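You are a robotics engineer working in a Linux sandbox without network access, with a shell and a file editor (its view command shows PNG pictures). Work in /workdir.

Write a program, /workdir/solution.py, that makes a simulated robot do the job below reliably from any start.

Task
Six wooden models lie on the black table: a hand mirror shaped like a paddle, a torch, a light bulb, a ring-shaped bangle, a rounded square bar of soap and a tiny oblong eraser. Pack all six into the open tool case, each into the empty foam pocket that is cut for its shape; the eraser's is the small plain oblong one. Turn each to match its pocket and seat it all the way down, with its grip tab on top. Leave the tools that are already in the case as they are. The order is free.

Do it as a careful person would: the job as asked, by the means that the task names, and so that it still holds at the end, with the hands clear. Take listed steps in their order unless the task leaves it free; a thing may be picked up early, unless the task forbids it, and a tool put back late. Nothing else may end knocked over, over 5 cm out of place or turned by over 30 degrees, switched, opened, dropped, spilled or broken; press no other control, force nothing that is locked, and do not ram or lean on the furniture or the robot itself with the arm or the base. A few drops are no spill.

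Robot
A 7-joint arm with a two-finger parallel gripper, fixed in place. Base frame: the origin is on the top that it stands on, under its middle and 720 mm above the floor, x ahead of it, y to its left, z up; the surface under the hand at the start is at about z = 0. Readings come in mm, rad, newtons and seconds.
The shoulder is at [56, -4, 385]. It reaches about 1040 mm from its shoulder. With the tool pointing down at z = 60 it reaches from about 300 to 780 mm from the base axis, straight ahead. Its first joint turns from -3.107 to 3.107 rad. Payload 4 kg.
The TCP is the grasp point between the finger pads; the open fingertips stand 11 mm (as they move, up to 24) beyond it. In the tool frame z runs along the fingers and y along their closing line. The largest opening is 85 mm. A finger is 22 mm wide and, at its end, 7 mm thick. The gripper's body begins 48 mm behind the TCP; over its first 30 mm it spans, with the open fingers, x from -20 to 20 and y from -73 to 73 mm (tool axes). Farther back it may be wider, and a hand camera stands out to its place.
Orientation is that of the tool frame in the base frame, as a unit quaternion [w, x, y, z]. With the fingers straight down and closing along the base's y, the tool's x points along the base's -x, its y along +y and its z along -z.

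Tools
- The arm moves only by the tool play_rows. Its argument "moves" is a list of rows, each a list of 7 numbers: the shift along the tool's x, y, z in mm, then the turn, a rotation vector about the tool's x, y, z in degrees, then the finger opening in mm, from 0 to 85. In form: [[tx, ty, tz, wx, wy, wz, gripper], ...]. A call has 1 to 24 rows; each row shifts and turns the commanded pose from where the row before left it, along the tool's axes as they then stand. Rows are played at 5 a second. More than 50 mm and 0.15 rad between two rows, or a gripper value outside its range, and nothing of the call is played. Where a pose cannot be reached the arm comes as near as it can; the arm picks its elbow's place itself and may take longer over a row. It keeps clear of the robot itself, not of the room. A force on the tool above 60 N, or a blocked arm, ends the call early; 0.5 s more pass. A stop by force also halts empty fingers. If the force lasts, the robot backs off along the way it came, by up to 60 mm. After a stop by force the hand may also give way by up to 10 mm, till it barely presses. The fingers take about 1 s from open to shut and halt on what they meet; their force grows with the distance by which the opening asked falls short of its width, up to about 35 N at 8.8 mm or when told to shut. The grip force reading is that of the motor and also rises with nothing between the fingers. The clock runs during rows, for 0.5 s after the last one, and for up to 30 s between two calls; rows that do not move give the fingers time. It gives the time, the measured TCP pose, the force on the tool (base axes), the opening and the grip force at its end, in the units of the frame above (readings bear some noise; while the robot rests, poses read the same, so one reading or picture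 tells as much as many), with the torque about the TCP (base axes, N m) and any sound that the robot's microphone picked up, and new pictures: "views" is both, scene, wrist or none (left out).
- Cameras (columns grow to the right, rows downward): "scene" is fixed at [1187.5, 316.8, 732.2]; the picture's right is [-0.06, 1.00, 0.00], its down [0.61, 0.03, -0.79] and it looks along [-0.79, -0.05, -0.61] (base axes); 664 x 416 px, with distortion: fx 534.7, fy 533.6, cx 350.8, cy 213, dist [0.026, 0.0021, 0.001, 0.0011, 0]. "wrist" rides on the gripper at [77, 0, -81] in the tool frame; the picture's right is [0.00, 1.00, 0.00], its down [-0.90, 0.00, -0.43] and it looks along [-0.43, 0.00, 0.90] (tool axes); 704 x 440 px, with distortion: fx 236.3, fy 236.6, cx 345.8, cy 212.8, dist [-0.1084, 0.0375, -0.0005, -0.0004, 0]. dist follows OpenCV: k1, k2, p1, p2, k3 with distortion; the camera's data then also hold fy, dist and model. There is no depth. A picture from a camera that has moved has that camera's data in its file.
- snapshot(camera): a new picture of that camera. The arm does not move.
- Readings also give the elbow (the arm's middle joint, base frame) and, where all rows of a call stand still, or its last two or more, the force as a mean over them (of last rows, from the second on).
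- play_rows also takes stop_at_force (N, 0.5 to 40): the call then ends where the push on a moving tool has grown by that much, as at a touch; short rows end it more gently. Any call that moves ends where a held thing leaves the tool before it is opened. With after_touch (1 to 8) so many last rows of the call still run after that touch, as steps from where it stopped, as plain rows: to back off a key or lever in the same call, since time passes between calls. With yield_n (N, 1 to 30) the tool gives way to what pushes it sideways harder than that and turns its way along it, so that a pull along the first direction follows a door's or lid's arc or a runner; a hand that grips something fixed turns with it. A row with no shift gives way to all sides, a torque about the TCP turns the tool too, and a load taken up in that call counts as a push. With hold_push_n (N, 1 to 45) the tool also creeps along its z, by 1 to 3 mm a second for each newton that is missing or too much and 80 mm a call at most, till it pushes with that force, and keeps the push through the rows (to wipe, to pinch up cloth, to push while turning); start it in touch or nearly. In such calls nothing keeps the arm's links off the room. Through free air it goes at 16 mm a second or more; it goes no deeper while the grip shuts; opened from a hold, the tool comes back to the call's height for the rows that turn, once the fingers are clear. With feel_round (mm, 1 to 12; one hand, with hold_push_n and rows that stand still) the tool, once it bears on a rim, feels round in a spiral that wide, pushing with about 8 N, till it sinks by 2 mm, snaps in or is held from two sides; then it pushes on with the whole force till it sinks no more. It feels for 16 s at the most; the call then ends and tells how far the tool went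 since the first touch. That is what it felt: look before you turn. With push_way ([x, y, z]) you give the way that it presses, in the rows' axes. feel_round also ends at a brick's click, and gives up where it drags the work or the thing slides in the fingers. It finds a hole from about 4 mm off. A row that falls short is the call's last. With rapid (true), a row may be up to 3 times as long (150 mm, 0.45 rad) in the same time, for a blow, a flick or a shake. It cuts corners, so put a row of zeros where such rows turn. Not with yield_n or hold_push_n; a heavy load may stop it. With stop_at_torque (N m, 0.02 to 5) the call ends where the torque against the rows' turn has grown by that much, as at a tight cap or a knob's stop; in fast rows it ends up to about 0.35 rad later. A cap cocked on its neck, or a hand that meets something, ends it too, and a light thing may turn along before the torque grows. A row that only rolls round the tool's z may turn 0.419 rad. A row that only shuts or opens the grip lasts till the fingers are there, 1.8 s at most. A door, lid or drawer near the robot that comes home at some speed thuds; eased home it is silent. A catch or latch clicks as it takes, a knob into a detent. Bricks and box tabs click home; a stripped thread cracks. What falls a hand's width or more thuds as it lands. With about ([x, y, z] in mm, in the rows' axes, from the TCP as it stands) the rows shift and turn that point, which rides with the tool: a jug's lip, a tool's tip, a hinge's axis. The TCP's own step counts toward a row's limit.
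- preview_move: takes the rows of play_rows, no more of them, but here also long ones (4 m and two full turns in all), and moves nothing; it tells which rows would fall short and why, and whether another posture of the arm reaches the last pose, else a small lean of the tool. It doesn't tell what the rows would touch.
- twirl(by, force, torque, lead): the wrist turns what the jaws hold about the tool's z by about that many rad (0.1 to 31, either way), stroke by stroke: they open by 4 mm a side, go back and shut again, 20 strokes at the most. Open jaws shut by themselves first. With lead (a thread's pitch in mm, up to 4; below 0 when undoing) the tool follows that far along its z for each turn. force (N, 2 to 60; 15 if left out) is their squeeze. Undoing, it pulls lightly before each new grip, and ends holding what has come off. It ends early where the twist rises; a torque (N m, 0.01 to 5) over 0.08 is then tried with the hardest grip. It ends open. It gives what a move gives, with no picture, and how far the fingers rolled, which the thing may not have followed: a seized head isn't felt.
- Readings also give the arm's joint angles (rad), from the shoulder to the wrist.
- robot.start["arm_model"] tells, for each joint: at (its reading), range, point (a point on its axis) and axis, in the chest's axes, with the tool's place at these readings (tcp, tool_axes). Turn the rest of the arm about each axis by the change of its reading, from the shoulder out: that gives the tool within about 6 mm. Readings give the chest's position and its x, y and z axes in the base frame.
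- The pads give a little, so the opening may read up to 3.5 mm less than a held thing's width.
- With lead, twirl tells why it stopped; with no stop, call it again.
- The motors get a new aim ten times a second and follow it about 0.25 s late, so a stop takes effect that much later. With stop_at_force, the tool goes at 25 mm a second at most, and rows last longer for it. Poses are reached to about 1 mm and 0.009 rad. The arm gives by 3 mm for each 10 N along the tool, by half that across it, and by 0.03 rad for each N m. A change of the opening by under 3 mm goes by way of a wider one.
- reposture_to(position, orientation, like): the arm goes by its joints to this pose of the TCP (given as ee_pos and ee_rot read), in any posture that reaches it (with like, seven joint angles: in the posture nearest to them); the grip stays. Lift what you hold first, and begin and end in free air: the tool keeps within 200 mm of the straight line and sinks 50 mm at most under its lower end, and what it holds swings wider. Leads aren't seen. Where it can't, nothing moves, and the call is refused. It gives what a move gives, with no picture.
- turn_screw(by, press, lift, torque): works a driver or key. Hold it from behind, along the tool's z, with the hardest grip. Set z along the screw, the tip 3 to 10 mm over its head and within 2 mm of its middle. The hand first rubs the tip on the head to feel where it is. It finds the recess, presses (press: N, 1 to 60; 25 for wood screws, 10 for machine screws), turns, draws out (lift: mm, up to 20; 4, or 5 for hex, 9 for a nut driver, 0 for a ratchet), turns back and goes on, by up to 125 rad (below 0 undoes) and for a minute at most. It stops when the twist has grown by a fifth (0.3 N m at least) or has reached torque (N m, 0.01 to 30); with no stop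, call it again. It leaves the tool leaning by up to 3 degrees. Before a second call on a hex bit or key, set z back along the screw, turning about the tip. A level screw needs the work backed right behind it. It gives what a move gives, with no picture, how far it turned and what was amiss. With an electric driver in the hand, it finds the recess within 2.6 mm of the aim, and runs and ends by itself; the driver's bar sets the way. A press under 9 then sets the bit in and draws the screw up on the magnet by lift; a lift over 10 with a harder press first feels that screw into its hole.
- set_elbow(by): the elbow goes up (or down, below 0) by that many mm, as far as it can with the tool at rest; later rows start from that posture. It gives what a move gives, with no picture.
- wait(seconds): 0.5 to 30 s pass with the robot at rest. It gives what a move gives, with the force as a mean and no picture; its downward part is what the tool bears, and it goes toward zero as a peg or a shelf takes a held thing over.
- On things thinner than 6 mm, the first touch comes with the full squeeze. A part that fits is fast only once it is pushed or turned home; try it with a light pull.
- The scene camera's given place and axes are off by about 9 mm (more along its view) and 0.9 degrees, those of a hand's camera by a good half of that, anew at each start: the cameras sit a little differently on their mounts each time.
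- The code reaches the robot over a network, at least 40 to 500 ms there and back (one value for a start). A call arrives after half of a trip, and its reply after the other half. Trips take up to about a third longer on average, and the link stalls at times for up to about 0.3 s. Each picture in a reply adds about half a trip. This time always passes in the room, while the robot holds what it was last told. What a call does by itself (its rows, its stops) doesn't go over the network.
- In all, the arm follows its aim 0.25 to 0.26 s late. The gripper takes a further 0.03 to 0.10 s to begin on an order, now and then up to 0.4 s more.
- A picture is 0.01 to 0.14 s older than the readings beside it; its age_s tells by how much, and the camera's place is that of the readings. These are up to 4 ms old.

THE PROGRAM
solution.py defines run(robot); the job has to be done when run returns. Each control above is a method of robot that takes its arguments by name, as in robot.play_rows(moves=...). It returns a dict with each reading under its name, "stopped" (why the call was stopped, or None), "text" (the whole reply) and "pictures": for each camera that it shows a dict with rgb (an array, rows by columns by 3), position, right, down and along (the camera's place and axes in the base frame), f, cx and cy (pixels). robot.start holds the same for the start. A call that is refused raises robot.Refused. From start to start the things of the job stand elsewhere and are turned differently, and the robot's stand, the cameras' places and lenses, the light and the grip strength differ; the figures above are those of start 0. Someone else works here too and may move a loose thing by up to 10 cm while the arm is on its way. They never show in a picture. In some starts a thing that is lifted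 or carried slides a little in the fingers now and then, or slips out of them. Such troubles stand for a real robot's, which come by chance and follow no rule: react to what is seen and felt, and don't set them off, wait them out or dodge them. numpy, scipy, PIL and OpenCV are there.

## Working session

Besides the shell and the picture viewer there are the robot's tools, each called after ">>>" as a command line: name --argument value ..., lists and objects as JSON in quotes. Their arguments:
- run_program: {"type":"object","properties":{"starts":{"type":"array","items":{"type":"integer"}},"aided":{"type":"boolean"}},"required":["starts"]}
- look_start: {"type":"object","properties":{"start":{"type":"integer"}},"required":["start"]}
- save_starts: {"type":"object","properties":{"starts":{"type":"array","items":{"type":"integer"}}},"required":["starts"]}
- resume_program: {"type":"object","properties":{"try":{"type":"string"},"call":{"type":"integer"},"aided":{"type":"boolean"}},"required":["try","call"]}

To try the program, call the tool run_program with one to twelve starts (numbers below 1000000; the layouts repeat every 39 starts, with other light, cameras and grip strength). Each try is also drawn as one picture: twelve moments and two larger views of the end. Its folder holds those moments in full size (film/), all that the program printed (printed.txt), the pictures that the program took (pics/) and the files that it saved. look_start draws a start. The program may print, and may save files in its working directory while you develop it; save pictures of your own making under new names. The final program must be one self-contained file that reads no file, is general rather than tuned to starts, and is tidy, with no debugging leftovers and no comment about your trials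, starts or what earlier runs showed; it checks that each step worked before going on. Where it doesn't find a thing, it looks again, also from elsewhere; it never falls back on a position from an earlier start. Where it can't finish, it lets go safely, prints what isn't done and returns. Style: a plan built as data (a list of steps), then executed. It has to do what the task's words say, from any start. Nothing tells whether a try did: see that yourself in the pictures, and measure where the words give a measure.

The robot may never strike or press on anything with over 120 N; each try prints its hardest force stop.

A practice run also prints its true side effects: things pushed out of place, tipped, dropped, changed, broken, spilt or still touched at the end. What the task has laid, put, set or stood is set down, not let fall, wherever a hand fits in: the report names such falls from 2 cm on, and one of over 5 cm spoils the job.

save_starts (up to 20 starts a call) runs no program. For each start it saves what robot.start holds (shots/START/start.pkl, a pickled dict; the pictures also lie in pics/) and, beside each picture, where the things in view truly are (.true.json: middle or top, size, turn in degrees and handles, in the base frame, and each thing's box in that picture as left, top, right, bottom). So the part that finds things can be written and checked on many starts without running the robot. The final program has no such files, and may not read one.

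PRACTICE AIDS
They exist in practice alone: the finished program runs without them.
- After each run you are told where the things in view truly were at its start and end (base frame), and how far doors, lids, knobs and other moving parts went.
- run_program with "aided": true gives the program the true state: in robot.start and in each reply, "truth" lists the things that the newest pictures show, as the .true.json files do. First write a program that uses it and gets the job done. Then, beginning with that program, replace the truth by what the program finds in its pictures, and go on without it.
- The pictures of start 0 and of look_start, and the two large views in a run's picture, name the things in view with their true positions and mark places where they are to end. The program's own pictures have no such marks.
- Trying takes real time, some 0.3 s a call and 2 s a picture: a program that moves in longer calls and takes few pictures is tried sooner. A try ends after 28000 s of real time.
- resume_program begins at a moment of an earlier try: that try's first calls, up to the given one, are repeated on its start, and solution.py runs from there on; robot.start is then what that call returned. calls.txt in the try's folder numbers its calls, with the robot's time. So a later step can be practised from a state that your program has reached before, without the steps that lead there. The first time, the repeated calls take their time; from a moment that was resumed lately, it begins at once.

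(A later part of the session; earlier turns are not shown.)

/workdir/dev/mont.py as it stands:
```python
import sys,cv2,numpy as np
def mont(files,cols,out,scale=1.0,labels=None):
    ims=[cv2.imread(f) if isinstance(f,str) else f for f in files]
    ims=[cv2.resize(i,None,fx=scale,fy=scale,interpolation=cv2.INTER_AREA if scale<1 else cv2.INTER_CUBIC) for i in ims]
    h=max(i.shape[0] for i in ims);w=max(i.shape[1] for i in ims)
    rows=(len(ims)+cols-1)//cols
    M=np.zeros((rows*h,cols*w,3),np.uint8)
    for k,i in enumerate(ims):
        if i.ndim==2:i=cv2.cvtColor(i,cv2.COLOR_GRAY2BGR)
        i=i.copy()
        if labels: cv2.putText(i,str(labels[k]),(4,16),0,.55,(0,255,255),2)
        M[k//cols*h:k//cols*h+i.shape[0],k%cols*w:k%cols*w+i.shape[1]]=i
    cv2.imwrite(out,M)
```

```bash
cd /workdir; cat dev/src/c_vision.py
```

```text
# ------------------------------------------------------------------------------------ vision

def tool_pose(reading):
    return pose(reading["ee_pos"], Rotation.from_quat(np.roll(reading["ee_rot"], -1)).as_matrix())


def picture_pose(picture):
    axes = np.column_stack([picture["right"], picture["down"], picture["along"]])
    return pose(picture["position"], Rotation.from_matrix(axes).as_matrix())


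def sample(image, pixels):
    """Interpolated values at a 2-D array of pixel places."""
    return cv2.remap(image, pixels.astype(np.float32), None, cv2.INTER_LINEAR,
                     borderMode=cv2.BORDER_REPLICATE)


def disc(radius):
    return cv2.getStructuringElement(cv2.MORPH_ELLIPSE, (2 * radius + 1,) * 2)


def fill(image, outline, value=1):
    cv2.fillPoly(image, [np.round(np.reshape(outline, (-1, 2)) * 16).astype(np.int32)], value, shift=4)


def hull(points):
    """Indices of the convex hull, anticlockwise as a picture shows it."""
    return cv2.convexHull(np.float32(points), clockwise=True, returnPoints=False)[:, 0]


def ramp(values, low, high):
    return np.clip((values - low) / (high - low), 0, 1)


def fingertip(gap):
    """How far the fingertips stand beyond the TCP."""
    return np.interp(gap, (0, 20, 40, 60, 85), (24, 23.7, 22, 18.6, 11))


def hand_parts(gap):
    """The parts of the hand that its own camera sees, in the tool's frame."""
    tip, inner = fingertip(gap), gap / 2
    link = np.vstack([block((-14, inner, tip - 56), (14, inner + 27, tip - 49)),
                      block((-18, 0, -80), (18, 64, -66))])
    finger = [block((-11, inner, tip - 41), (11, inner + 8, tip)),
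              block((-13, inner, tip - 52), (13, inner + 15, tip - 40)), link]
    return finger + [part * (1, -1, 1) for part in finger] + [block((-22, -30, -90), (22, 30, -47))]


@dataclass
class Camera:
    """What is learnt about a camera: where it sits on its carrier, and its colour cast."""
    mount: np.ndarray
    blue_gain: float = 1.03


class View:
    """One picture, and the pose of what carries its camera."""

    def __init__(self, picture, camera, carrier, gap=None):
        self.rgb = np.asarray(picture["rgb"], np.float32)
        self.camera, self.carrier, self.gap = camera, carrier, gap
        self.focal = np.array([picture["f"], picture.get("fy", picture["f"])])
        self.centre = np.array([picture["cx"], picture["cy"]])
        self.lens = picture.get("dist", np.zeros(5))
        self.develop()

    @property
    def eye(self):
        return self.carrier @ self.camera.mount

    def develop(self):
        """Works out the maps of wood, of what may be wood, of shade and of what the hand leaves free."""
        red, blue = self.rgb[..., 0], self.rgb[..., 2]
        warm = ramp(red - self.camera.blue_gain * blue, 5, 40)
        # Overexposed wood is as white as glare, but it ends sharply where glare fades out.
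        crisp = ramp(cv2.morphologyEx(red, cv2.MORPH_GRADIENT, disc(2)), 120, 165)
        pale = ramp(red, 90, 250) * cv2.GaussianBlur(cv2.dilate(crisp, disc(3)), (0, 0), 1.5)
        self.wood = np.dstack([warm, np.maximum(warm, pale)]).astype(np.float32)
        self.solid = np.maximum(warm, ramp(red, 170, 230)).astype(np.float32)
        self.shade = -2.5 * np.log(cv2.GaussianBlur(blue + self.rgb[..., 1], (0, 0), 0.6) + 30)
        covered = np.zeros(red.shape, np.uint8)
        if self.gap is not None:
            for part in hand_parts(self.gap):
                local = apply(inverse(self.camera.mount), part)
                rim = local[hull(local[:, :2] / np.maximum(local[:, 2:], 1))]
                fill(covered, self.pixels(along_outline(rim, 3)[0]))
        covered[[0, -1]] = covered[:, [0, -1]] = 1
        self.free = 1 - cv2.dilate(covered, disc(4))

    def pixels(self, local):
        """Pixel places of points in the camera's frame."""
        flat = local[..., :2] / np.maximum(local[..., 2:], 1)
        flat = flat / np.maximum(length(flat) / 2.2, 1)[..., None]
        x, y = flat[..., 0], flat[..., 1]
        k1, k2, p1, p2, k3 = self.lens
        r = x * x + y * y
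        scale = 1 + r * (k1 + r * (k2 + r * k3)) + 2 * (p1 * y + p2 * x)
        return np.stack([x * scale + p2 * r, y * scale + p1 * r], -1) * self.focal + self.centre

    def project(self, points):
        return self.pixels(apply(inverse(self.eye), points))

    def shows(self, points, room=None):
        """Which points are in the picture, and hidden by neither the hand nor the room."""
        local = apply(inverse(self.eye), points)
        limit = np.array(self.free.shape[::-1]) - 1
        place = np.clip(np.round(self.pixels(local)), 0, limit).astype(int)
        seen = (self.free[place[..., 1], place[..., 0]] > 0) & (local[..., 2] > 20)
        return seen & ~room.hides(self.eye[:3, 3], points) if room else seen


def along_outline(corners, step, drawn=None):
    """Evenly spaced points on a closed outline, with its direction at each."""
    sides = np.roll(corners, -1, 0) - corners
    spans = length(sides if drawn is None else np.roll(drawn, -1, 0) - drawn) + 1e-9
    ends = np.cumsum(spans)
    places = np.arange(step / 2, ends[-1], step)
    side = np.searchsorted(ends, places)
    share = 1 - (ends[side] - places) / spans[side]
    return corners[side] + share[:, None] * sides[side], unit(sides[side])


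def foam_edges(outlines, layer):
    rims = [along_outline(prism(outline, FOAM_TOP), 5) for outline in outlines]
    return (*map(np.vstack, zip(*rims)), layer)


def shape_edges(shape, view, frame):
    """Points on the model's silhouette, and round the shaded faces of its tab."""
    eye = apply(inverse(frame), view.eye[:3, 3])
    to_eye = inverse(view.eye) @ frame

    def drawn(points):
        local = apply(to_eye, points)
        return np.clip(local[:, :2] / np.maximum(local[:, 2:], 10), -2.5, 2.5) * view.focal

    extent = drawn(shape.corners)
    origin, size = extent.min(0) - 4, np.ptp(extent, axis=0) + 9
    step = max(1.5, size.max() / 50)
    mask, rims = np.zeros(size[::-1].astype(int), np.uint8), []
    for part in shape.parts:
        flat = drawn(part)
        rim = hull(flat)
        fill(mask, flat[rim] - origin)
        rims.append(along_outline(part[rim], step, flat[rim]))
    points, directions = map(np.vstack, zip(*rims))
    flat = drawn(points)
    beyond = flat + 1.8 * unit(drawn(points + 0.1 * directions) - flat)[:, ::-1] * (-1, 1) - origin
    outer = sample(mask, np.round(beyond)[None])[0] == 0 if len(points) else []
    edges = [(points[outer], directions[outer], "wood")]
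    foot, top = shape.parts[-1][[(0, 4, 6, 2) * 2, (1, 5, 7, 3) * 2], :]
    faces = [np.float32(drawn([foot[k], foot[k + 1], top[k + 1], top[k]])) for k in range(4)]
    facing = [-cv2.contourArea(face, oriented=True) > 1.1 * cv2.arcLength(face, True) for face in faces]
    if any(facing) and apply(inverse(shape.tab), eye)[2] > -shape.tab_size[2]:
        first = next(k for k in range(4) if facing[k] and not facing[k - 1])
        run = slice(first, first + sum(facing) + 1)
        rim = np.vstack([foot[run], top[run][::-1]])
        edges.append((*along_outline(rim, step, drawn(rim)), "shade"))
    return edges


def find_edges(view, frame, edges, reach, room):
    """Looks across each expected edge for the step in the picture.

    Returns the visible points, their normals, the places found and each step's strength.
    """
    found = []
    for points, directions, layer in edges:
        seen = view.shows(apply(frame, points), room)
        if not seen.any():
            continue
        points, directions = points[seen], directions[seen]
        pixels = view.project(apply(frame, points))
        normals = unit(view.project(apply(frame, points + 0.1 * directions)) - pixels)[:, ::-1] * (-1, 1)
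        offsets = np.arange(-reach - 2, reach + 2.1, 0.5)
        profile = sample(getattr(view, layer), pixels[:, None] + offsets[:, None] * normals[:, None])
        steps = profile[:, :-6] + profile[:, 1:-5] - profile[:, 5:-1] - profile[:, 6:]
        steps = np.atleast_3d(steps).max(2) / 2
        offsets = offsets[3:-3]
        best = 1 + np.argmax((np.tanh(steps) * (1 - 0.4 * (offsets / reach) ** 2))[:, 1:-1], 1)
        before, peak, after = (steps[np.arange(len(best)), best + k] for k in (-1, 0, 1))
        fine = np.clip(0.25 * (after - before) / np.maximum(2 * peak - before - after, 1e-3), -0.5, 0.5)
        places = pixels + (offsets[best] + fine)[:, None] * normals
        found.append((points, normals, places, ramp(peak, 0.12, 0.45)))
    return [np.concatenate(column) for column in zip(*found)]


@dataclass
class Fit:
    frame: np.ndarray
    score: float                # share of the expected edges that the pictures bear out
    seen: float                 # share of the expected edges that are in view


def judge(views, edges_of, frame, room=None):
    support, expected = [np.zeros(0)], 0
    for view in views:
        edges = edges_of(view, frame)
        expected += sum(len(points) for points, _, _ in edges)
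        found = find_edges(view, frame, edges, 3, room)
        if found:
            points, _, places, strength = found
            miss = length(view.project(apply(frame, points)) - places)
            slack = 0.8 + 0.6 * view.focal[0] / length(apply(frame, points) - view.eye[:3, 3])
            support.append(strength * np.exp(-0.5 * (miss / slack) ** 2))
    support = np.concatenate(support)
    return Fit(frame, support.sum() / max(len(support), 15), len(support) / max(expected, 1))


def refine(views, edges_of, frame, spread, reaches, axes=None, room=None, mount_spread=()):
    """Moves a frame till its edges meet those in the pictures.

    spread tells how far it may be off, along and about the given axes. With a mount_spread,
    the camera's mount is corrected as well.
    """
    axes = frame if axes is None else axes
    local, camera = inverse(axes) @ frame, views[0].camera
    mount, scales = camera.mount, np.array([*spread, *mount_spread], float)

    def unpack(values):
        values = values * scales
        return (axes @ pose(values[:3], values[3:6]) @ local,
                mount @ pose(values[6:9], values[9:]) if mount_spread else mount)

    def misses(values, matches):
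        placed, mounted = unpack(values)
        return np.concatenate([
            ((view.pixels(apply(inverse(view.carrier @ mounted) @ placed, points)) - places) * normals).sum(1)
            for view, (points, normals, places, _) in matches])

    values, identity = np.zeros(len(scales)), np.eye(len(scales))
    for reach in reaches:
        matches = [(view, found) for view in views
                   if (found := find_edges(view, frame, edges_of(view, frame), reach, room))]
        if not matches:
            break
        strength = np.concatenate([found[3] for _, found in matches])
        miss = misses(values, matches)
        rates = np.column_stack([(misses(values + 1e-3 * way, matches) - miss) / 1e-3 for way in identity])
        step = np.zeros(len(scales))
        for softness in (1.0, 0.5, 0.25, 0.25):
            weights = 0.5 * strength / (1 + ((miss + rates @ step) / (softness * reach)) ** 2)
            weighted = rates.T * weights
            step = -np.linalg.solve(weighted @ rates + identity, weighted @ miss + values)
        values = values + step
        frame, camera.mount = unpack(values)
    return judge(views, edges_of, frame, room)


def grid(low, high, cell, height):
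    x, y = np.meshgrid(np.arange(low[0], high[0], cell), np.arange(low[1], high[1], cell))
    return np.stack([x, y, np.full(x.shape, height)], -1)


def spot_case(view, around, radius, turns, cell):
    """The case's rough pose from its white rim and the tools in it, and how well these match."""
    low, high = FOAM.min(0) - 12, FOAM.max(0) + 12
    light = np.full(grid(low, high, cell, 0).shape[:2], 230, np.float32)
    wood = np.zeros_like(light)
    fill(light, (FOAM - low) / cell, 125)
    for outline in OTHER_POCKETS + [pocket_outline(shape) for shape in SHAPES.values()]:
        fill(light, (outline - low) / cell, 85)
    for outline in PACKED_TOOLS:
        fill(light, (outline - low) / cell, 220)
        fill(wood, (outline - low) / cell, 1)
    ground, matches = grid(low - radius, high + radius, cell, FOAM_TOP), []
    red = np.ascontiguousarray(view.rgb[..., 0])
    warmth = ramp(red - view.rgb[..., 2], 12, 45)
    for turn in turns:
        frame = around @ flat_pose(0, 0, turn)
        points = apply(frame, ground)
        pixels, seen = view.project(points), view.shows(points)
        match = sum(cv2.matchTemplate(np.where(seen, sample(image, pixels), blank).astype(np.float32),
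                                      cv2.GaussianBlur(template, (0, 0), 1), cv2.TM_CCOEFF_NORMED)
                    for image, template, blank in ((red, light, 120), (warmth, wood, 0.1)))
        _, score, _, place = cv2.minMaxLoc(match / 2)
        matches.append((frame @ flat_pose(*(np.array(place) * cell - radius), 0), score))
    return max(matches, key=lambda match: match[1])


def pocket_outline(shape):
    return apply(shape.seat, prism(shape.pocket, 0))[:, :2]
```

```bash
cd /workdir; cat dev/src/d_arm.py; cat dev/lib.py dev/ld.py dev/tab.py
```

```text
# ------------------------------------------------------------------------ kinematics and room

STAND = ((-135, -150, -50), (108, 210, 88))
POST = ((-80, 155, 0), (-80, 155, 1500), 38)
COLUMN = ((60, 0, 0), (60, 0, 385), 60)
CASE_BODY = ((-330, -236, 48), (354, 272, 222))
CASE_FIXTURES = [
    ((-330, -400, 215), (354, -236, 780)),      # lid
    ((-192, 265, 130), (-142, 284, 215)),       # latches
    ((168, 265, 130), (218, 284, 215)),
    ((-335, -236, -50), (-290, 275, 50)),       # trestles
    ((314, -236, -50), (359, 275, 50)),
    ((400, -190, -50), (750, 845, 338)),        # shelf beyond the case
    ((440, -190, 338), (750, 845, 520)),        # things on the shelf
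    ((-380, 975, -50), (750, 1000, 520)),       # glass screen
]
CASE_STAYS = [((x, -27, 215), (x, -275, 410), 12) for x in (-311, 336)]
CASE_CONTENT = ((-250, -170, 200), (290, 190, 240))

HAND_BALLS = np.array(
    [(0, y, z, 21) for y in (-46, -23, 0, 23, 46) for z in (-42, -62)]
    + [(0, y, -20, 17) for y in (-28, 28)]
    + [(0, 0, -95, 40), (0, 0, -125, 44), (0, 0, -160, 46), (0, 0, -195, 46), (0, 0, -230, 48),
       (0, 0, -265, 52), (-45, 0, -88, 28), (-45, 0, -112, 28), (85, 0, -98, 24),
       (58, 0, -120, 18), (60, -28, -160, 25), (60, 28, -160, 25), (60, 0, -160, 25)], float)
FINGER_BALLS = np.array([(0, y, z, 12) for y in (-16, 16) for z in (-4, 12)], float)


class Room:
    """Distances from everything that the arm must keep off."""

    def __init__(self, case):
        self.to_case = inverse(case)

    def from_fixtures(self, points):
        local = apply(self.to_case, points)
        return np.min([box_distance(points, *STAND), rod_distance(points, *POST)]
                      + [box_distance(local, *box) for box in CASE_FIXTURES]
                      + [rod_distance(local, *rod) for rod in CASE_STAYS], axis=0)

    def from_case(self, points):
        return box_distance(apply(self.to_case, points), *CASE_BODY)

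    def from_all(self, points, floor=0.0):
        content = box_distance(apply(self.to_case, points), *CASE_CONTENT)
        return np.min([self.from_fixtures(points), self.from_case(points), content,
                       points[..., 2] - floor], axis=0)

    def hides(self, eye, points):
        """Which points the case or the stand hides from an eye."""
        hidden = np.zeros(points.shape[:-1], bool)
        for frame, box in ((self.to_case, CASE_BODY), (np.eye(4), STAND)):
            origin, ends = apply(frame, eye), apply(frame, points)
            crossings = [(np.array(corner) - origin) / (ends - origin + 1e-9) for corner in box]
            enters, leaves = np.minimum(*crossings).max(-1), np.maximum(*crossings).min(-1)
            hidden |= (enters < leaves) & (enters < 1) & (leaves > 0)
        return hidden & (points[..., 2] < 150)


def axis_turns(axis, angles):
    cross = np.cross(np.eye(3), axis)
    angles = np.asarray(angles)[:, None, None]
    return np.eye(3) + np.sin(angles) * cross + (1 - np.cos(angles)) * (cross @ cross)


def carry(frames, points):
    """The same points in each of many frames."""
    return points @ frames[:, :3, :3].transpose(0, 2, 1) + frames[:, None, :3, 3]


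class Kinematics:
    """The arm's geometry; every method works on many postures at once."""

    SWIVELS = (0, 0.35, -0.35, 0.7, -0.7, 1.1, -1.1)

    def __init__(self, start):
        model = start["arm_model"]
        chest = pose(start["chest position"], np.array(start["chest axes"]).T)
        self.zero = np.array(model["at"])
        self.low, self.high = np.array(model["range"]).T
        self.points = apply(chest, model["point"])
        self.axes = unit(np.array(model["axis"]) @ chest[:3, :3].T)
        self.tool = chest @ pose(model["tcp"], np.array(model["tool_axes"]).T)
        tools, points, _ = self.forward(np.zeros((1, 7)))
        self.upright = tools[0, :3, :3]
        self.shoulder = np.array([*points[0, 0, :2], points[0, 1, 2]])
        self.upper, self.fore, self.hand = np.diff([*points[0, 1::2, 2], tools[0, 2, 3]])

    def forward(self, joints):
        """Tool poses, and a point on each joint's axis with that axis."""
        turn, shift = np.tile(np.eye(3), (len(joints), 1, 1)), np.zeros((len(joints), 3))
        points, axes = [], []
        for point, axis, angles in zip(self.points, self.axes, (joints - self.zero).T):
            points.append(shift + turn @ point)
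            axes.append(turn @ axis)
            turn = turn @ axis_turns(axis, angles)
            shift = points[-1] - turn @ point
        frames = np.tile(np.eye(4), (len(joints), 1, 1))
        frames[:, :3, :3], frames[:, :3, 3] = turn, shift
        return frames @ self.tool, np.stack(points, 1), np.stack(axes, 1)

    def follow(self, joints, targets, rounds=6):
        """The nearby postures that reach the targets, and whether they do."""
        for count in range(rounds + 1):
            tools, points, axes = self.forward(joints)
            twist = 0.5 * np.cross(tools[:, :3, :3], targets[..., :3, :3], axis=-2).sum(-1)
            error = np.hstack([targets[..., :3, 3] - tools[:, :3, 3], 300 * twist])
            if count == rounds:
                return joints, length(error) < 1
            rates = np.concatenate([np.cross(axes, tools[:, None, :3, 3] - points), 300 * axes], 2)
            gram = rates.transpose(0, 2, 1) @ rates + 25 * np.eye(6)
            step = (rates @ np.linalg.solve(gram, error[..., None]))[..., 0]
            joints = joints + step / np.maximum(1, np.abs(step).max(1, keepdims=True) / 0.5)

    def postures(self, targets):
        """Elbow-up postures for the targets, and the index of the target that each reaches."""
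        index = np.repeat(np.arange(len(targets)), 2 * len(self.SWIVELS))
        q3, flip = np.tile(list(itertools.product(self.SWIVELS, (1, -1))), (len(targets), 1)).T
        goals = np.asarray(targets)[index]
        wrist = goals[:, :3, 3] - self.hand * goals[:, :3, 2] - self.shoulder
        bend = (length(wrist) ** 2 - self.upper ** 2 - self.fore ** 2) / (2 * self.upper * self.fore)
        q4 = np.arccos(np.clip(bend, -1, 1))
        ahead, aside = self.fore * np.sin(q4) * np.array([np.cos(q3), -np.sin(q3)])
        reach = np.sqrt(np.maximum(length(wrist[:, :2]) ** 2 - aside ** 2, 1))
        q2 = np.arctan2(reach, wrist[:, 2]) - np.arctan2(ahead, self.upper + self.fore * np.cos(q4))
        q1 = np.arctan2(wrist[:, 1], wrist[:, 0]) - np.arctan2(aside, reach)
        _, y, z = np.eye(3)
        forearm = axis_turns(z, q1) @ axis_turns(y, q2) @ axis_turns(z, -q3) @ axis_turns(y, q4)
        rest = forearm.transpose(0, 2, 1) @ goals[:, :3, :3] @ self.upright.T
        q5 = -np.arctan2(flip * rest[:, 1, 2], flip * rest[:, 0, 2])
        q6 = flip * np.arccos(np.clip(rest[:, 2, 2], -1, 1))
        q7 = -np.arctan2(flip * rest[:, 2, 1], -flip * rest[:, 2, 0])
        joints = np.stack([q1, q2, q3, q4, q5, q6, q7], 1)
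        near = (bend < 1) & (self.slack(joints) > -0.05)
        joints, good = self.follow(joints[near], goals[near], 4)
        good &= self.slack(joints) > 0.03
        return joints[good], index[near][good]

    def slack(self, joints):
        """How far the nearest joint is from its end."""
        return np.minimum(joints - self.low, self.high - joints).min(-1)

    def strain(self, joints):
        """A cost that grows near the joints' ends, near singular postures and with a swung elbow."""
        room = np.minimum(joints - self.low, self.high - joints)
        return (8 * (np.maximum(0.5 - room, 0) ** 2).sum(1) + 0.3 * joints[:, 2] ** 2
                + 8 * np.maximum(0.4 - np.abs(joints[:, 5]), 0) ** 2)

    def link_clearance(self, joints, room):
        """The least distance of the upper arm, forearm and wrist from the room and the column."""
        tools, points, _ = self.forward(joints)
        shares = np.linspace(0.2, 1, 5)[:, None]
        links = np.concatenate([points[:, [a]] + shares * (points[:, [a + 2]] - points[:, [a]])
                                for a in (1, 3)], 1)
        radii = np.array([60, 52, 52, 60, 72, 58, 48, 48, 54, 62])
        hand = rod_distance(carry(tools, HAND_BALLS[:, :3]), *COLUMN) - HAND_BALLS[:, 3]
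        return np.minimum((room.from_all(links) - radii).min(1), hand.min(1))

import glob,pickle,time,json,os
for f in sorted(glob.glob(os.path.dirname(os.path.abspath(__file__))+'/src/*.py')): exec(compile(open(f).read(),f,'exec'))
from ld import load
from mont import mont
np.set_printoptions(suppress=True,linewidth=200,precision=2)
def err(A,B):
    D=inverse(B)@A;return np.r_[D[:3,3],np.degrees(turn_vector(D))]
def mkview(r,cam,m0):
    p=r['pictures']['wrist'];return View(p,cam,pose(r['ee_pos'],picture_pose(p)[:3,:3]@m0[:3,:3].T),r['finger_gap'])
def mount0(r): return inverse(tool_pose(r))@picture_pose(r['pictures']['wrist'])
def draw(view,edges,frame,size=(400,300),room=None,zoom=None):
    P=np.vstack([e[0] for e in edges]);u=view.project(apply(frame,P));u=np.clip(u,0,view.rgb.shape[1::-1]);c=(u.min(0)+u.max(0))/2;k=zoom or min(np.array(size)/(np.ptp(u,axis=0)*1.25+16))
    M=np.array([[k,0,size[0]/2-c[0]*k],[0,k,size[1]/2-c[1]*k]]);im=cv2.warpAffine(view.rgb.astype(np.uint8)[...,::-1],M,size,flags=cv2.INTER_CUBIC)
    for p,_,l in edges:
        W=apply(frame,p)
        for q,s in zip(view.project(W)*k+M[:,2],view.shows(W,room)): cv2.circle(im,(int(q[0]*8),int(q[1]*8)),9,(255,80,0) if not s else (0,0,255) if l=='wood' else (0,255,0),-1,cv2.LINE_AA,3)
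    return im
import pickle,cv2,numpy as np
def load(run):
    L=pickle.load(open(f'../runs/{run}/log.pkl','rb'))
    for t,r in L:
        for p in (r.get('pictures') or {}).values():
            if 'png' in p: p['rgb']=cv2.imdecode(p.pop('png'),1)
    return L
import json,pickle,numpy as np
REF={'mirror pocket':(494,-97,0),'bangle pocket':(486,-2,60),'eraser pocket':(404,-47,-90),'soap pocket':(580,-1,-90),'bulb pocket':(571,79,-128),'torch pocket':(642,156,180),'large wooden spanner':(388,82,1),'wooden screwdriver':(376,155,180),'wooden perfume bottle':(307,-54,92)}
def truth(s):
    T={}
    for c in('scene','wrist'):
        for x in json.load(open(f'../shots/{s}/pics/000_{c}.true.json'))['things']: T[x['name']]=x
    return T
def fit(A,B):
    a,b=A.mean(0),B.mean(0);H=(A-a).T@(B-b);th=np.arctan2(H[0,1]-H[1,0],H[0,0]+H[1,1]);R=np.array([[np.cos(th),-np.sin(th)],[np.sin(th),np.cos(th)]]);return th,R,b-R@a
def casepose(T):
    n=[k for k in REF if k in T]
    A=np.array([REF[k][:2] for k in n],float)-[500,0];B=np.array([T[k].get('top',T[k].get('centre'))[:2] for k in n])
    return fit(A,B)
if __name__=='__main__':
  acc={};names={}
  for s in range(28):
    T=truth(s);th,R,t=casepose(T)
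    print(s,'case',t.round(),np.degrees(th).round(1),'robot in case',(R.T@-t).round(),end=' | ')
    for k,x in T.items():
        p=np.array(x.get('top',x.get('centre')))
        q=R.T@(p[:2]-t)
        names[k]=x
        acc.setdefault(k,[]).append([*q,p[2],(x.get('yaw',0)-np.degrees(th)+170)%360-170,np.hypot(*p[:2]),np.degrees(np.arctan2(p[1],p[0]))])
        if k.startswith('wooden') and p[2]<60: print(k.split()[-1][:3],q.round().astype(int),int(np.hypot(*p[:2])),x['tilt'],end=' ')
    print()
  np.set_printoptions(suppress=True,linewidth=200)
  for k,v in acc.items():
    v=np.array(v);print(k,len(v),v.mean(0).round(2)[:4],v.min(0).round(1),v.max(0).round(1),names[k].get('size'))
```

```bash
cd /workdir; cat dev/exp2.py dev/t2.py dev/shapefit.py dev/mont.py
```

```text
import pickle
def rpose(r):
    w,x,y,z=r['ee_rot']; return pose(r['ee_pos'],Rotation.from_quat([x,y,z,w]).as_matrix())
CAM=pose((77,0,-81),np.array([[0,1,0],[-.9028,0,-.43],[-.43,0,.9028]]).T)
def view_tool(target,dist,az,lean,side=0,pitch=.25):
    T=flat_pose(0,0,az)@TOOL_DOWN@pose(turn=(0,lean,0))@pose(turn=(side,0,0))
    loc=CAM[:3,3]+dist*np.array([-np.sin(pitch),0,np.cos(pitch)])
    return shifted(T,np.array(target)-apply(T,loc))
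class X:
    def __init__(s,robot,case):
        s.robot=robot;s.r=robot.start;s.log=[('start',s.r)];s.k=Kinematics(s.r);s.room=Room(case);s.T={x['name']:x for x in s.r['truth']}
    def clear(s,Q):
        T=s.k.forward(Q)[0];B=np.vstack([HAND_BALLS,FINGER_BALLS*[1,3,1,1]])
        return np.minimum(s.k.link_clearance(Q,s.room),(s.room.from_all(carry(T,B[:,:3]),s.floor)-B[:,3]).min(1))
    floor=0
    def go(s,T,tag=''):
        q0=np.array(s.r['joint angles']);Q,_=s.k.postures([T])
        if not len(Q): print(tag,'no ik');return False
        c=s.k.strain(Q)+.3*np.abs(Q-q0).max(1)
        for q in Q[np.argsort(c)]:
            if s.clear(np.linspace(q0,q,25))[1:].min()>8: break
        else: print(tag,'no path');return False
        x,y,z,w=Rotation.from_matrix(T[:3,:3]).as_quat()
        try: r=s.robot.reposture_to(position=T[:3,3].tolist(),orientation=[w,x,y,z],like=q.tolist())
        except s.robot.Refused as e: print(tag,'refused',e,q0,q.round(2));return False
        r2=s.robot.play_rows(moves=[[0,0,0,0,0,0,s.g]]*2,views='wrist')
        print(tag,'dt',round(r['time_s']-s.r['time_s'],1),'dq',np.abs(q-q0).max().round(2),'qerr',(r['joint angles']-q).round(2),'err',np.round(difference(rpose(r),T),3),np.round(difference(rpose(r2),T),3),r['stopped'])
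        if len(s.log)==1: print(r['text'])
        s.r=r2;s.log.append((tag,r2));return True
    g=85
    def save(s):
        for t,r in s.log:
            for p in (r.get('pictures') or {}).values():
                if 'rgb' in p: p['png']=cv2.imencode('.png',p.pop('rgb'))[1]
        pickle.dump([(t,dict(r)) for t,r in s.log],open('log.pkl','wb'))
def run(robot):
    T={x['name']:x for x in robot.start['truth']};m=T['mirror pocket']
    case=flat_pose(*m['top'][:2],np.radians(m['yaw']))@flat_pose(6,97,0)
    x=X(robot,case)
    try:
        for tx,ty,d,az,lean,side in [(0,40,330,.6,0,0),(0,40,330,1.5,0,0),(0,40,330,2.4,0,0),(0,40,330,3.14,0,0),(0,40,300,3.14,.5,0),(0,40,300,4,0,0),(0,40,300,4.7,0,0),(0,40,280,4.7,-.4,0),
              (-150,-40,200,4.7,0,0),(-150,120,200,4.7,0,0),(-30,120,200,4.7,0,0),(-30,-40,190,4.7,0,0),(50,-60,190,4.7,0,0),(70,40,190,4.7,0,0),(150,140,200,4.7,0,0),(190,20,200,4.7,0,0),
              (150,120,200,3.14,0.3,0),(50,30,190,3.14,0.2,0),(-60,-30,190,3.14,0.2,0),(0,100,400,3.14,0,0)]:
            x.go(view_tool(apply(case,(tx,ty,205)),d,az+yaw_of(case),lean,side,.15),'case')
        for n in ['wooden hand mirror','wooden torch','wooden soap bar','wooden eraser','wooden light bulb','wooden bangle']:
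            c=np.array(T[n]['centre']);a0=np.arctan2(c[1],c[0]-60)
            d={'wooden hand mirror':215,'wooden torch':200,'wooden light bulb':190}.get(n,170)
            x.floor=T[n]['size'][2]-10
            x.go(view_tool(c,420,a0+2.6,0),n)
            for az,lean,side in [(1.2,0,0),(1.2,-.35,0),(2.2,0.1,.5),(3.1,0.15,0),(3.1,.85,0),(4.1,0,-.5),(5,0,0),(5,-.35,0)]:
                x.go(view_tool(c,d,a0+az,lean,side,.15),n)
            x.go(view_tool(c,420,a0+3.6,0),n)
        x.go(view_tool(apply(case,(-200,100,205)),300,yaw_of(case)+3.14,0),'case')
        for g in (60,40,25,7,0):
            x.g=g;x.go(view_tool(apply(case,(0,60,205)),220,yaw_of(case)+3.14,0.45),'gap')
    finally: x.save()
from lib import *
import inspect
CE=[foam_edges(OTHER_POCKETS+[pocket_outline(s) for s in SHAPES.values()]+[FOAM],'shade')]
CW=[foam_edges(PACKED_TOOLS,'wood')]
def calib(run,true,idx=None,nmax=99):
    L=load(run);m=mount0(L[0][1]);cam=Camera(m)
    R=[r for t,r in L[:nmax] if t=='case'];R=[R[i] for i in idx] if idx else R
    V=[mkview(r,cam,m) for r in R]
    P=apply(true,grid((-300,195),(330,240),10,209));col=np.median(np.vstack([sample(v.rgb,v.project(P))[v.shows(P)] for v in V]),0);cam.blue_gain=col[0]/col[2]
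    for v in V:v.develop()
    f=refine(V,lambda *_:CE+CW,true@flat_pose(3,-3,.01),(10,10,.3,1e-3,1e-3,.05),(12,10,6),mount_spread=(5,5,6,.01,.01,.01))
    f=refine(V,lambda *_:CE,f.frame,(10,10,.1,1e-3,1e-3,.05),(4,3,2,2),mount_spread=(5,5,6,.01,.01,.01))
    print(run,idx,err(f.frame,true),err(cam.mount,m),round(f.score,2),round(cam.blue_gain,3))
    return L,cam,m,V,f
if __name__=='__main__':
  for idx in ([0,2,4],[1,3,6],[2,5,7]): calib('004_start3',flat_pose(500,-150,0),idx);calib('004_start27',flat_pose(500,-50,0),idx,20)
  D=[calib('004_start3',flat_pose(500,-150,0)),calib('004_start27',flat_pose(500,-50,0),None,20)]
  ims=[];sets={}
  for n,k in (('wooden hand mirror','mirror'),('wooden torch','torch'),('wooden soap bar','soap'),('wooden eraser','eraser'),('wooden light bulb','bulb'),('wooden bangle','bangle')):
    sh=SHAPES[k];row=[]
    for di,(L,cam,m,_,_) in enumerate(D):
        R=[r for t,r in L if t==n and not r['stopped']]
        if not R: continue
        T={y['name']:y for y in R[0]['truth']}[n];O=flat_pose(*T['centre'][:2],np.radians(T['yaw']+90*(k=='eraser')))
        V=[mkview(r,cam,m) for r in R]
        ax=O@sh.axle if sh.axle is not None else O
        if k=='bulb' and di==0: O=ax@pose((0,-5,0),(-.6,0,0))@inverse(sh.axle)
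        t0=time.time();f=refine(V,lambda v,F:shape_edges(sh,v,F),O,(5,5,.3,.3 if sh.axle is not None else .002,.03 if k=='bulb' else .002,.1),(8,6,4,3,2),axes=ax)
        print(k,len(V),err(f.frame,O),round(f.score,2),round(f.seen,2),round(time.time()-t0,2))
        sets.setdefault(k,[]).append((V,f.frame,'table'))
        V=sorted([v for v in V if length(v.eye[:3,3]-O[:3,3])<330],key=lambda v:unit(v.eye[:3,3]-O[:3,3])[2])
        row+=[draw(v,shape_edges(sh,v,f.frame),f.frame) for v in V[:2]]
    ims+=(row+[row[0]*0]*4)[:4]
  mont(ims,4,'m1.png')
from t2 import *
from scipy.spatial import cKDTree
import sys
def normals(v,F,p,d):
    u=v.project(apply(F,p));return u,unit(v.project(apply(F,p+.1*d))-u)[:,::-1]*(-1,1)
def fitshape(k,sets,fixed=(),its=8):
    fn=globals()[k+'_shape'];sig=inspect.signature(fn).parameters;names=list(sig);x0=np.array([sig[n].default for n in names],float)
    sc=np.array([1e-4 if n in fixed else .05 if n in('ap','tp') else 2. for n in names]);x=np.zeros(len(names)+6*len(sets));n=len(names)
    def build(x): return fn(*(x0+x[:n]*sc)),[ax@pose(*(x[n+6*i:n+6+6*i]*sp).reshape(2,3))@inverse(ax)@F for i,(V,F,sp,ax) in enumerate(sets)]
    for it in range(its):
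        sh,Fs=build(x);M=[]
        for i,(V,*_) in enumerate(sets):
            for v in V:
                for j,e in enumerate(shape_edges(sh,v,Fs[i])):
                    f=find_edges(v,Fs[i],[e],5 if it<3 else 3,None)
                    if f: M.append((i,v,j,v.project(apply(Fs[i],f[0])),f[1],f[2],f[3]))
        def res(x):
            sh,Fs=build(x);out=[];cache={}
            for i,v,j,u0,n0,pl,w in M:
                E=cache.get(id(v)) or cache.setdefault(id(v),shape_edges(sh,v,Fs[i]))
                if j>=len(E): out.append(np.full(len(w),np.nan));continue
                u,nn=normals(v,Fs[i],*E[j][:2]);d,idx=cKDTree(np.c_[u,30*nn]).query(np.c_[u0,30*n0])
                out.append(np.where((nn[idx]*n0).sum(1)>.9,((u[idx]-pl)*n0).sum(1),np.nan))
            return np.concatenate(out)
        r=res(x);J=np.column_stack([(res(x+.1*e)-r)/.1 for e in np.eye(len(x))]);J=np.nan_to_num(J);J[np.abs(J)>25]=0
        w=np.concatenate([m[-1] for m in M])/(1+(r/(2 if it<3 else 1))**2)*.5
        x=x-np.linalg.solve((J.T*w)@J+np.eye(len(x)),(J.T*w)@r+x)
    sh,Fs=build(x)
    print(k,', '.join(f'{a}={round(b,3 if a in ("ap","tp") else 1)}' for a,b in zip(names,x0+x[:n]*sc)))
    for (V,F,*_),G in zip(sets,Fs): print('   ',err(G,F),round(judge(V,lambda v,F:shape_edges(sh,v,F),G).score,2))
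    return sh,Fs
if __name__=='__main__':
  D=[calib('004_start3',flat_pose(500,-150,0)),calib('004_start27',flat_pose(500,-50,0),None,20)];ims=[]
  for n,k in (('wooden hand mirror','mirror'),('wooden torch','torch'),('wooden soap bar','soap'),('wooden eraser','eraser'),('wooden light bulb','bulb'),('wooden bangle','bangle')):
    sh=SHAPES[k];sets=[]
    for di,(L,cam,m,_,_) in enumerate(D):
        R=[r for t,r in L if t==n and not r['stopped']]
        if not R: continue
        T={y['name']:y for y in R[0]['truth']}[n];O=flat_pose(*T['centre'][:2],np.radians(T['yaw']+90*(k=='eraser')))
        V=[mkview(r,cam,m) for r in R];ax=O@sh.axle if sh.axle is not None else O;sp=np.array([.2,.5,.1,.001,.001,.01])
        if k=='bulb' and di==0:
            O=ax@pose((0,-5,0),(-.6,0,0))@inverse(sh.axle);sp=np.array([3,3,3,.1,.1,.1]);O=refine(V,lambda v,F:shape_edges(sh,v,F),O,sp,(8,6,4,3,2),axes=ax).frame
        sets.append((V,O,sp,ax))
    sh,Fs=fitshape(k,sets)
    if k in('bulb',):
      for (V,*_),F in zip(sets,Fs): ims+=[draw(v,shape_edges(sh,v,F),F) for v in V[1:5]]
  mont(ims,4,'m1.png')
import sys,cv2,numpy as np
def mont(files,cols,out,scale=1.0,labels=None):
    ims=[cv2.imread(f) if isinstance(f,str) else f for f in files]
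    ims=[cv2.resize(i,None,fx=scale,fy=scale,interpolation=cv2.INTER_AREA if scale<1 else cv2.INTER_CUBIC) for i in ims]
    h=max(i.shape[0] for i in ims);w=max(i.shape[1] for i in ims)
    rows=(len(ims)+cols-1)//cols
    M=np.zeros((rows*h,cols*w,3),np.uint8)
    for k,i in enumerate(ims):
        if i.ndim==2:i=cv2.cvtColor(i,cv2.COLOR_GRAY2BGR)
        i=i.copy()
        if labels: cv2.putText(i,str(labels[k]),(4,16),0,.55,(0,255,255),2)
        M[k//cols*h:k//cols*h+i.shape[0],k%cols*w:k%cols*w+i.shape[1]]=i
    cv2.imwrite(out,M)
```

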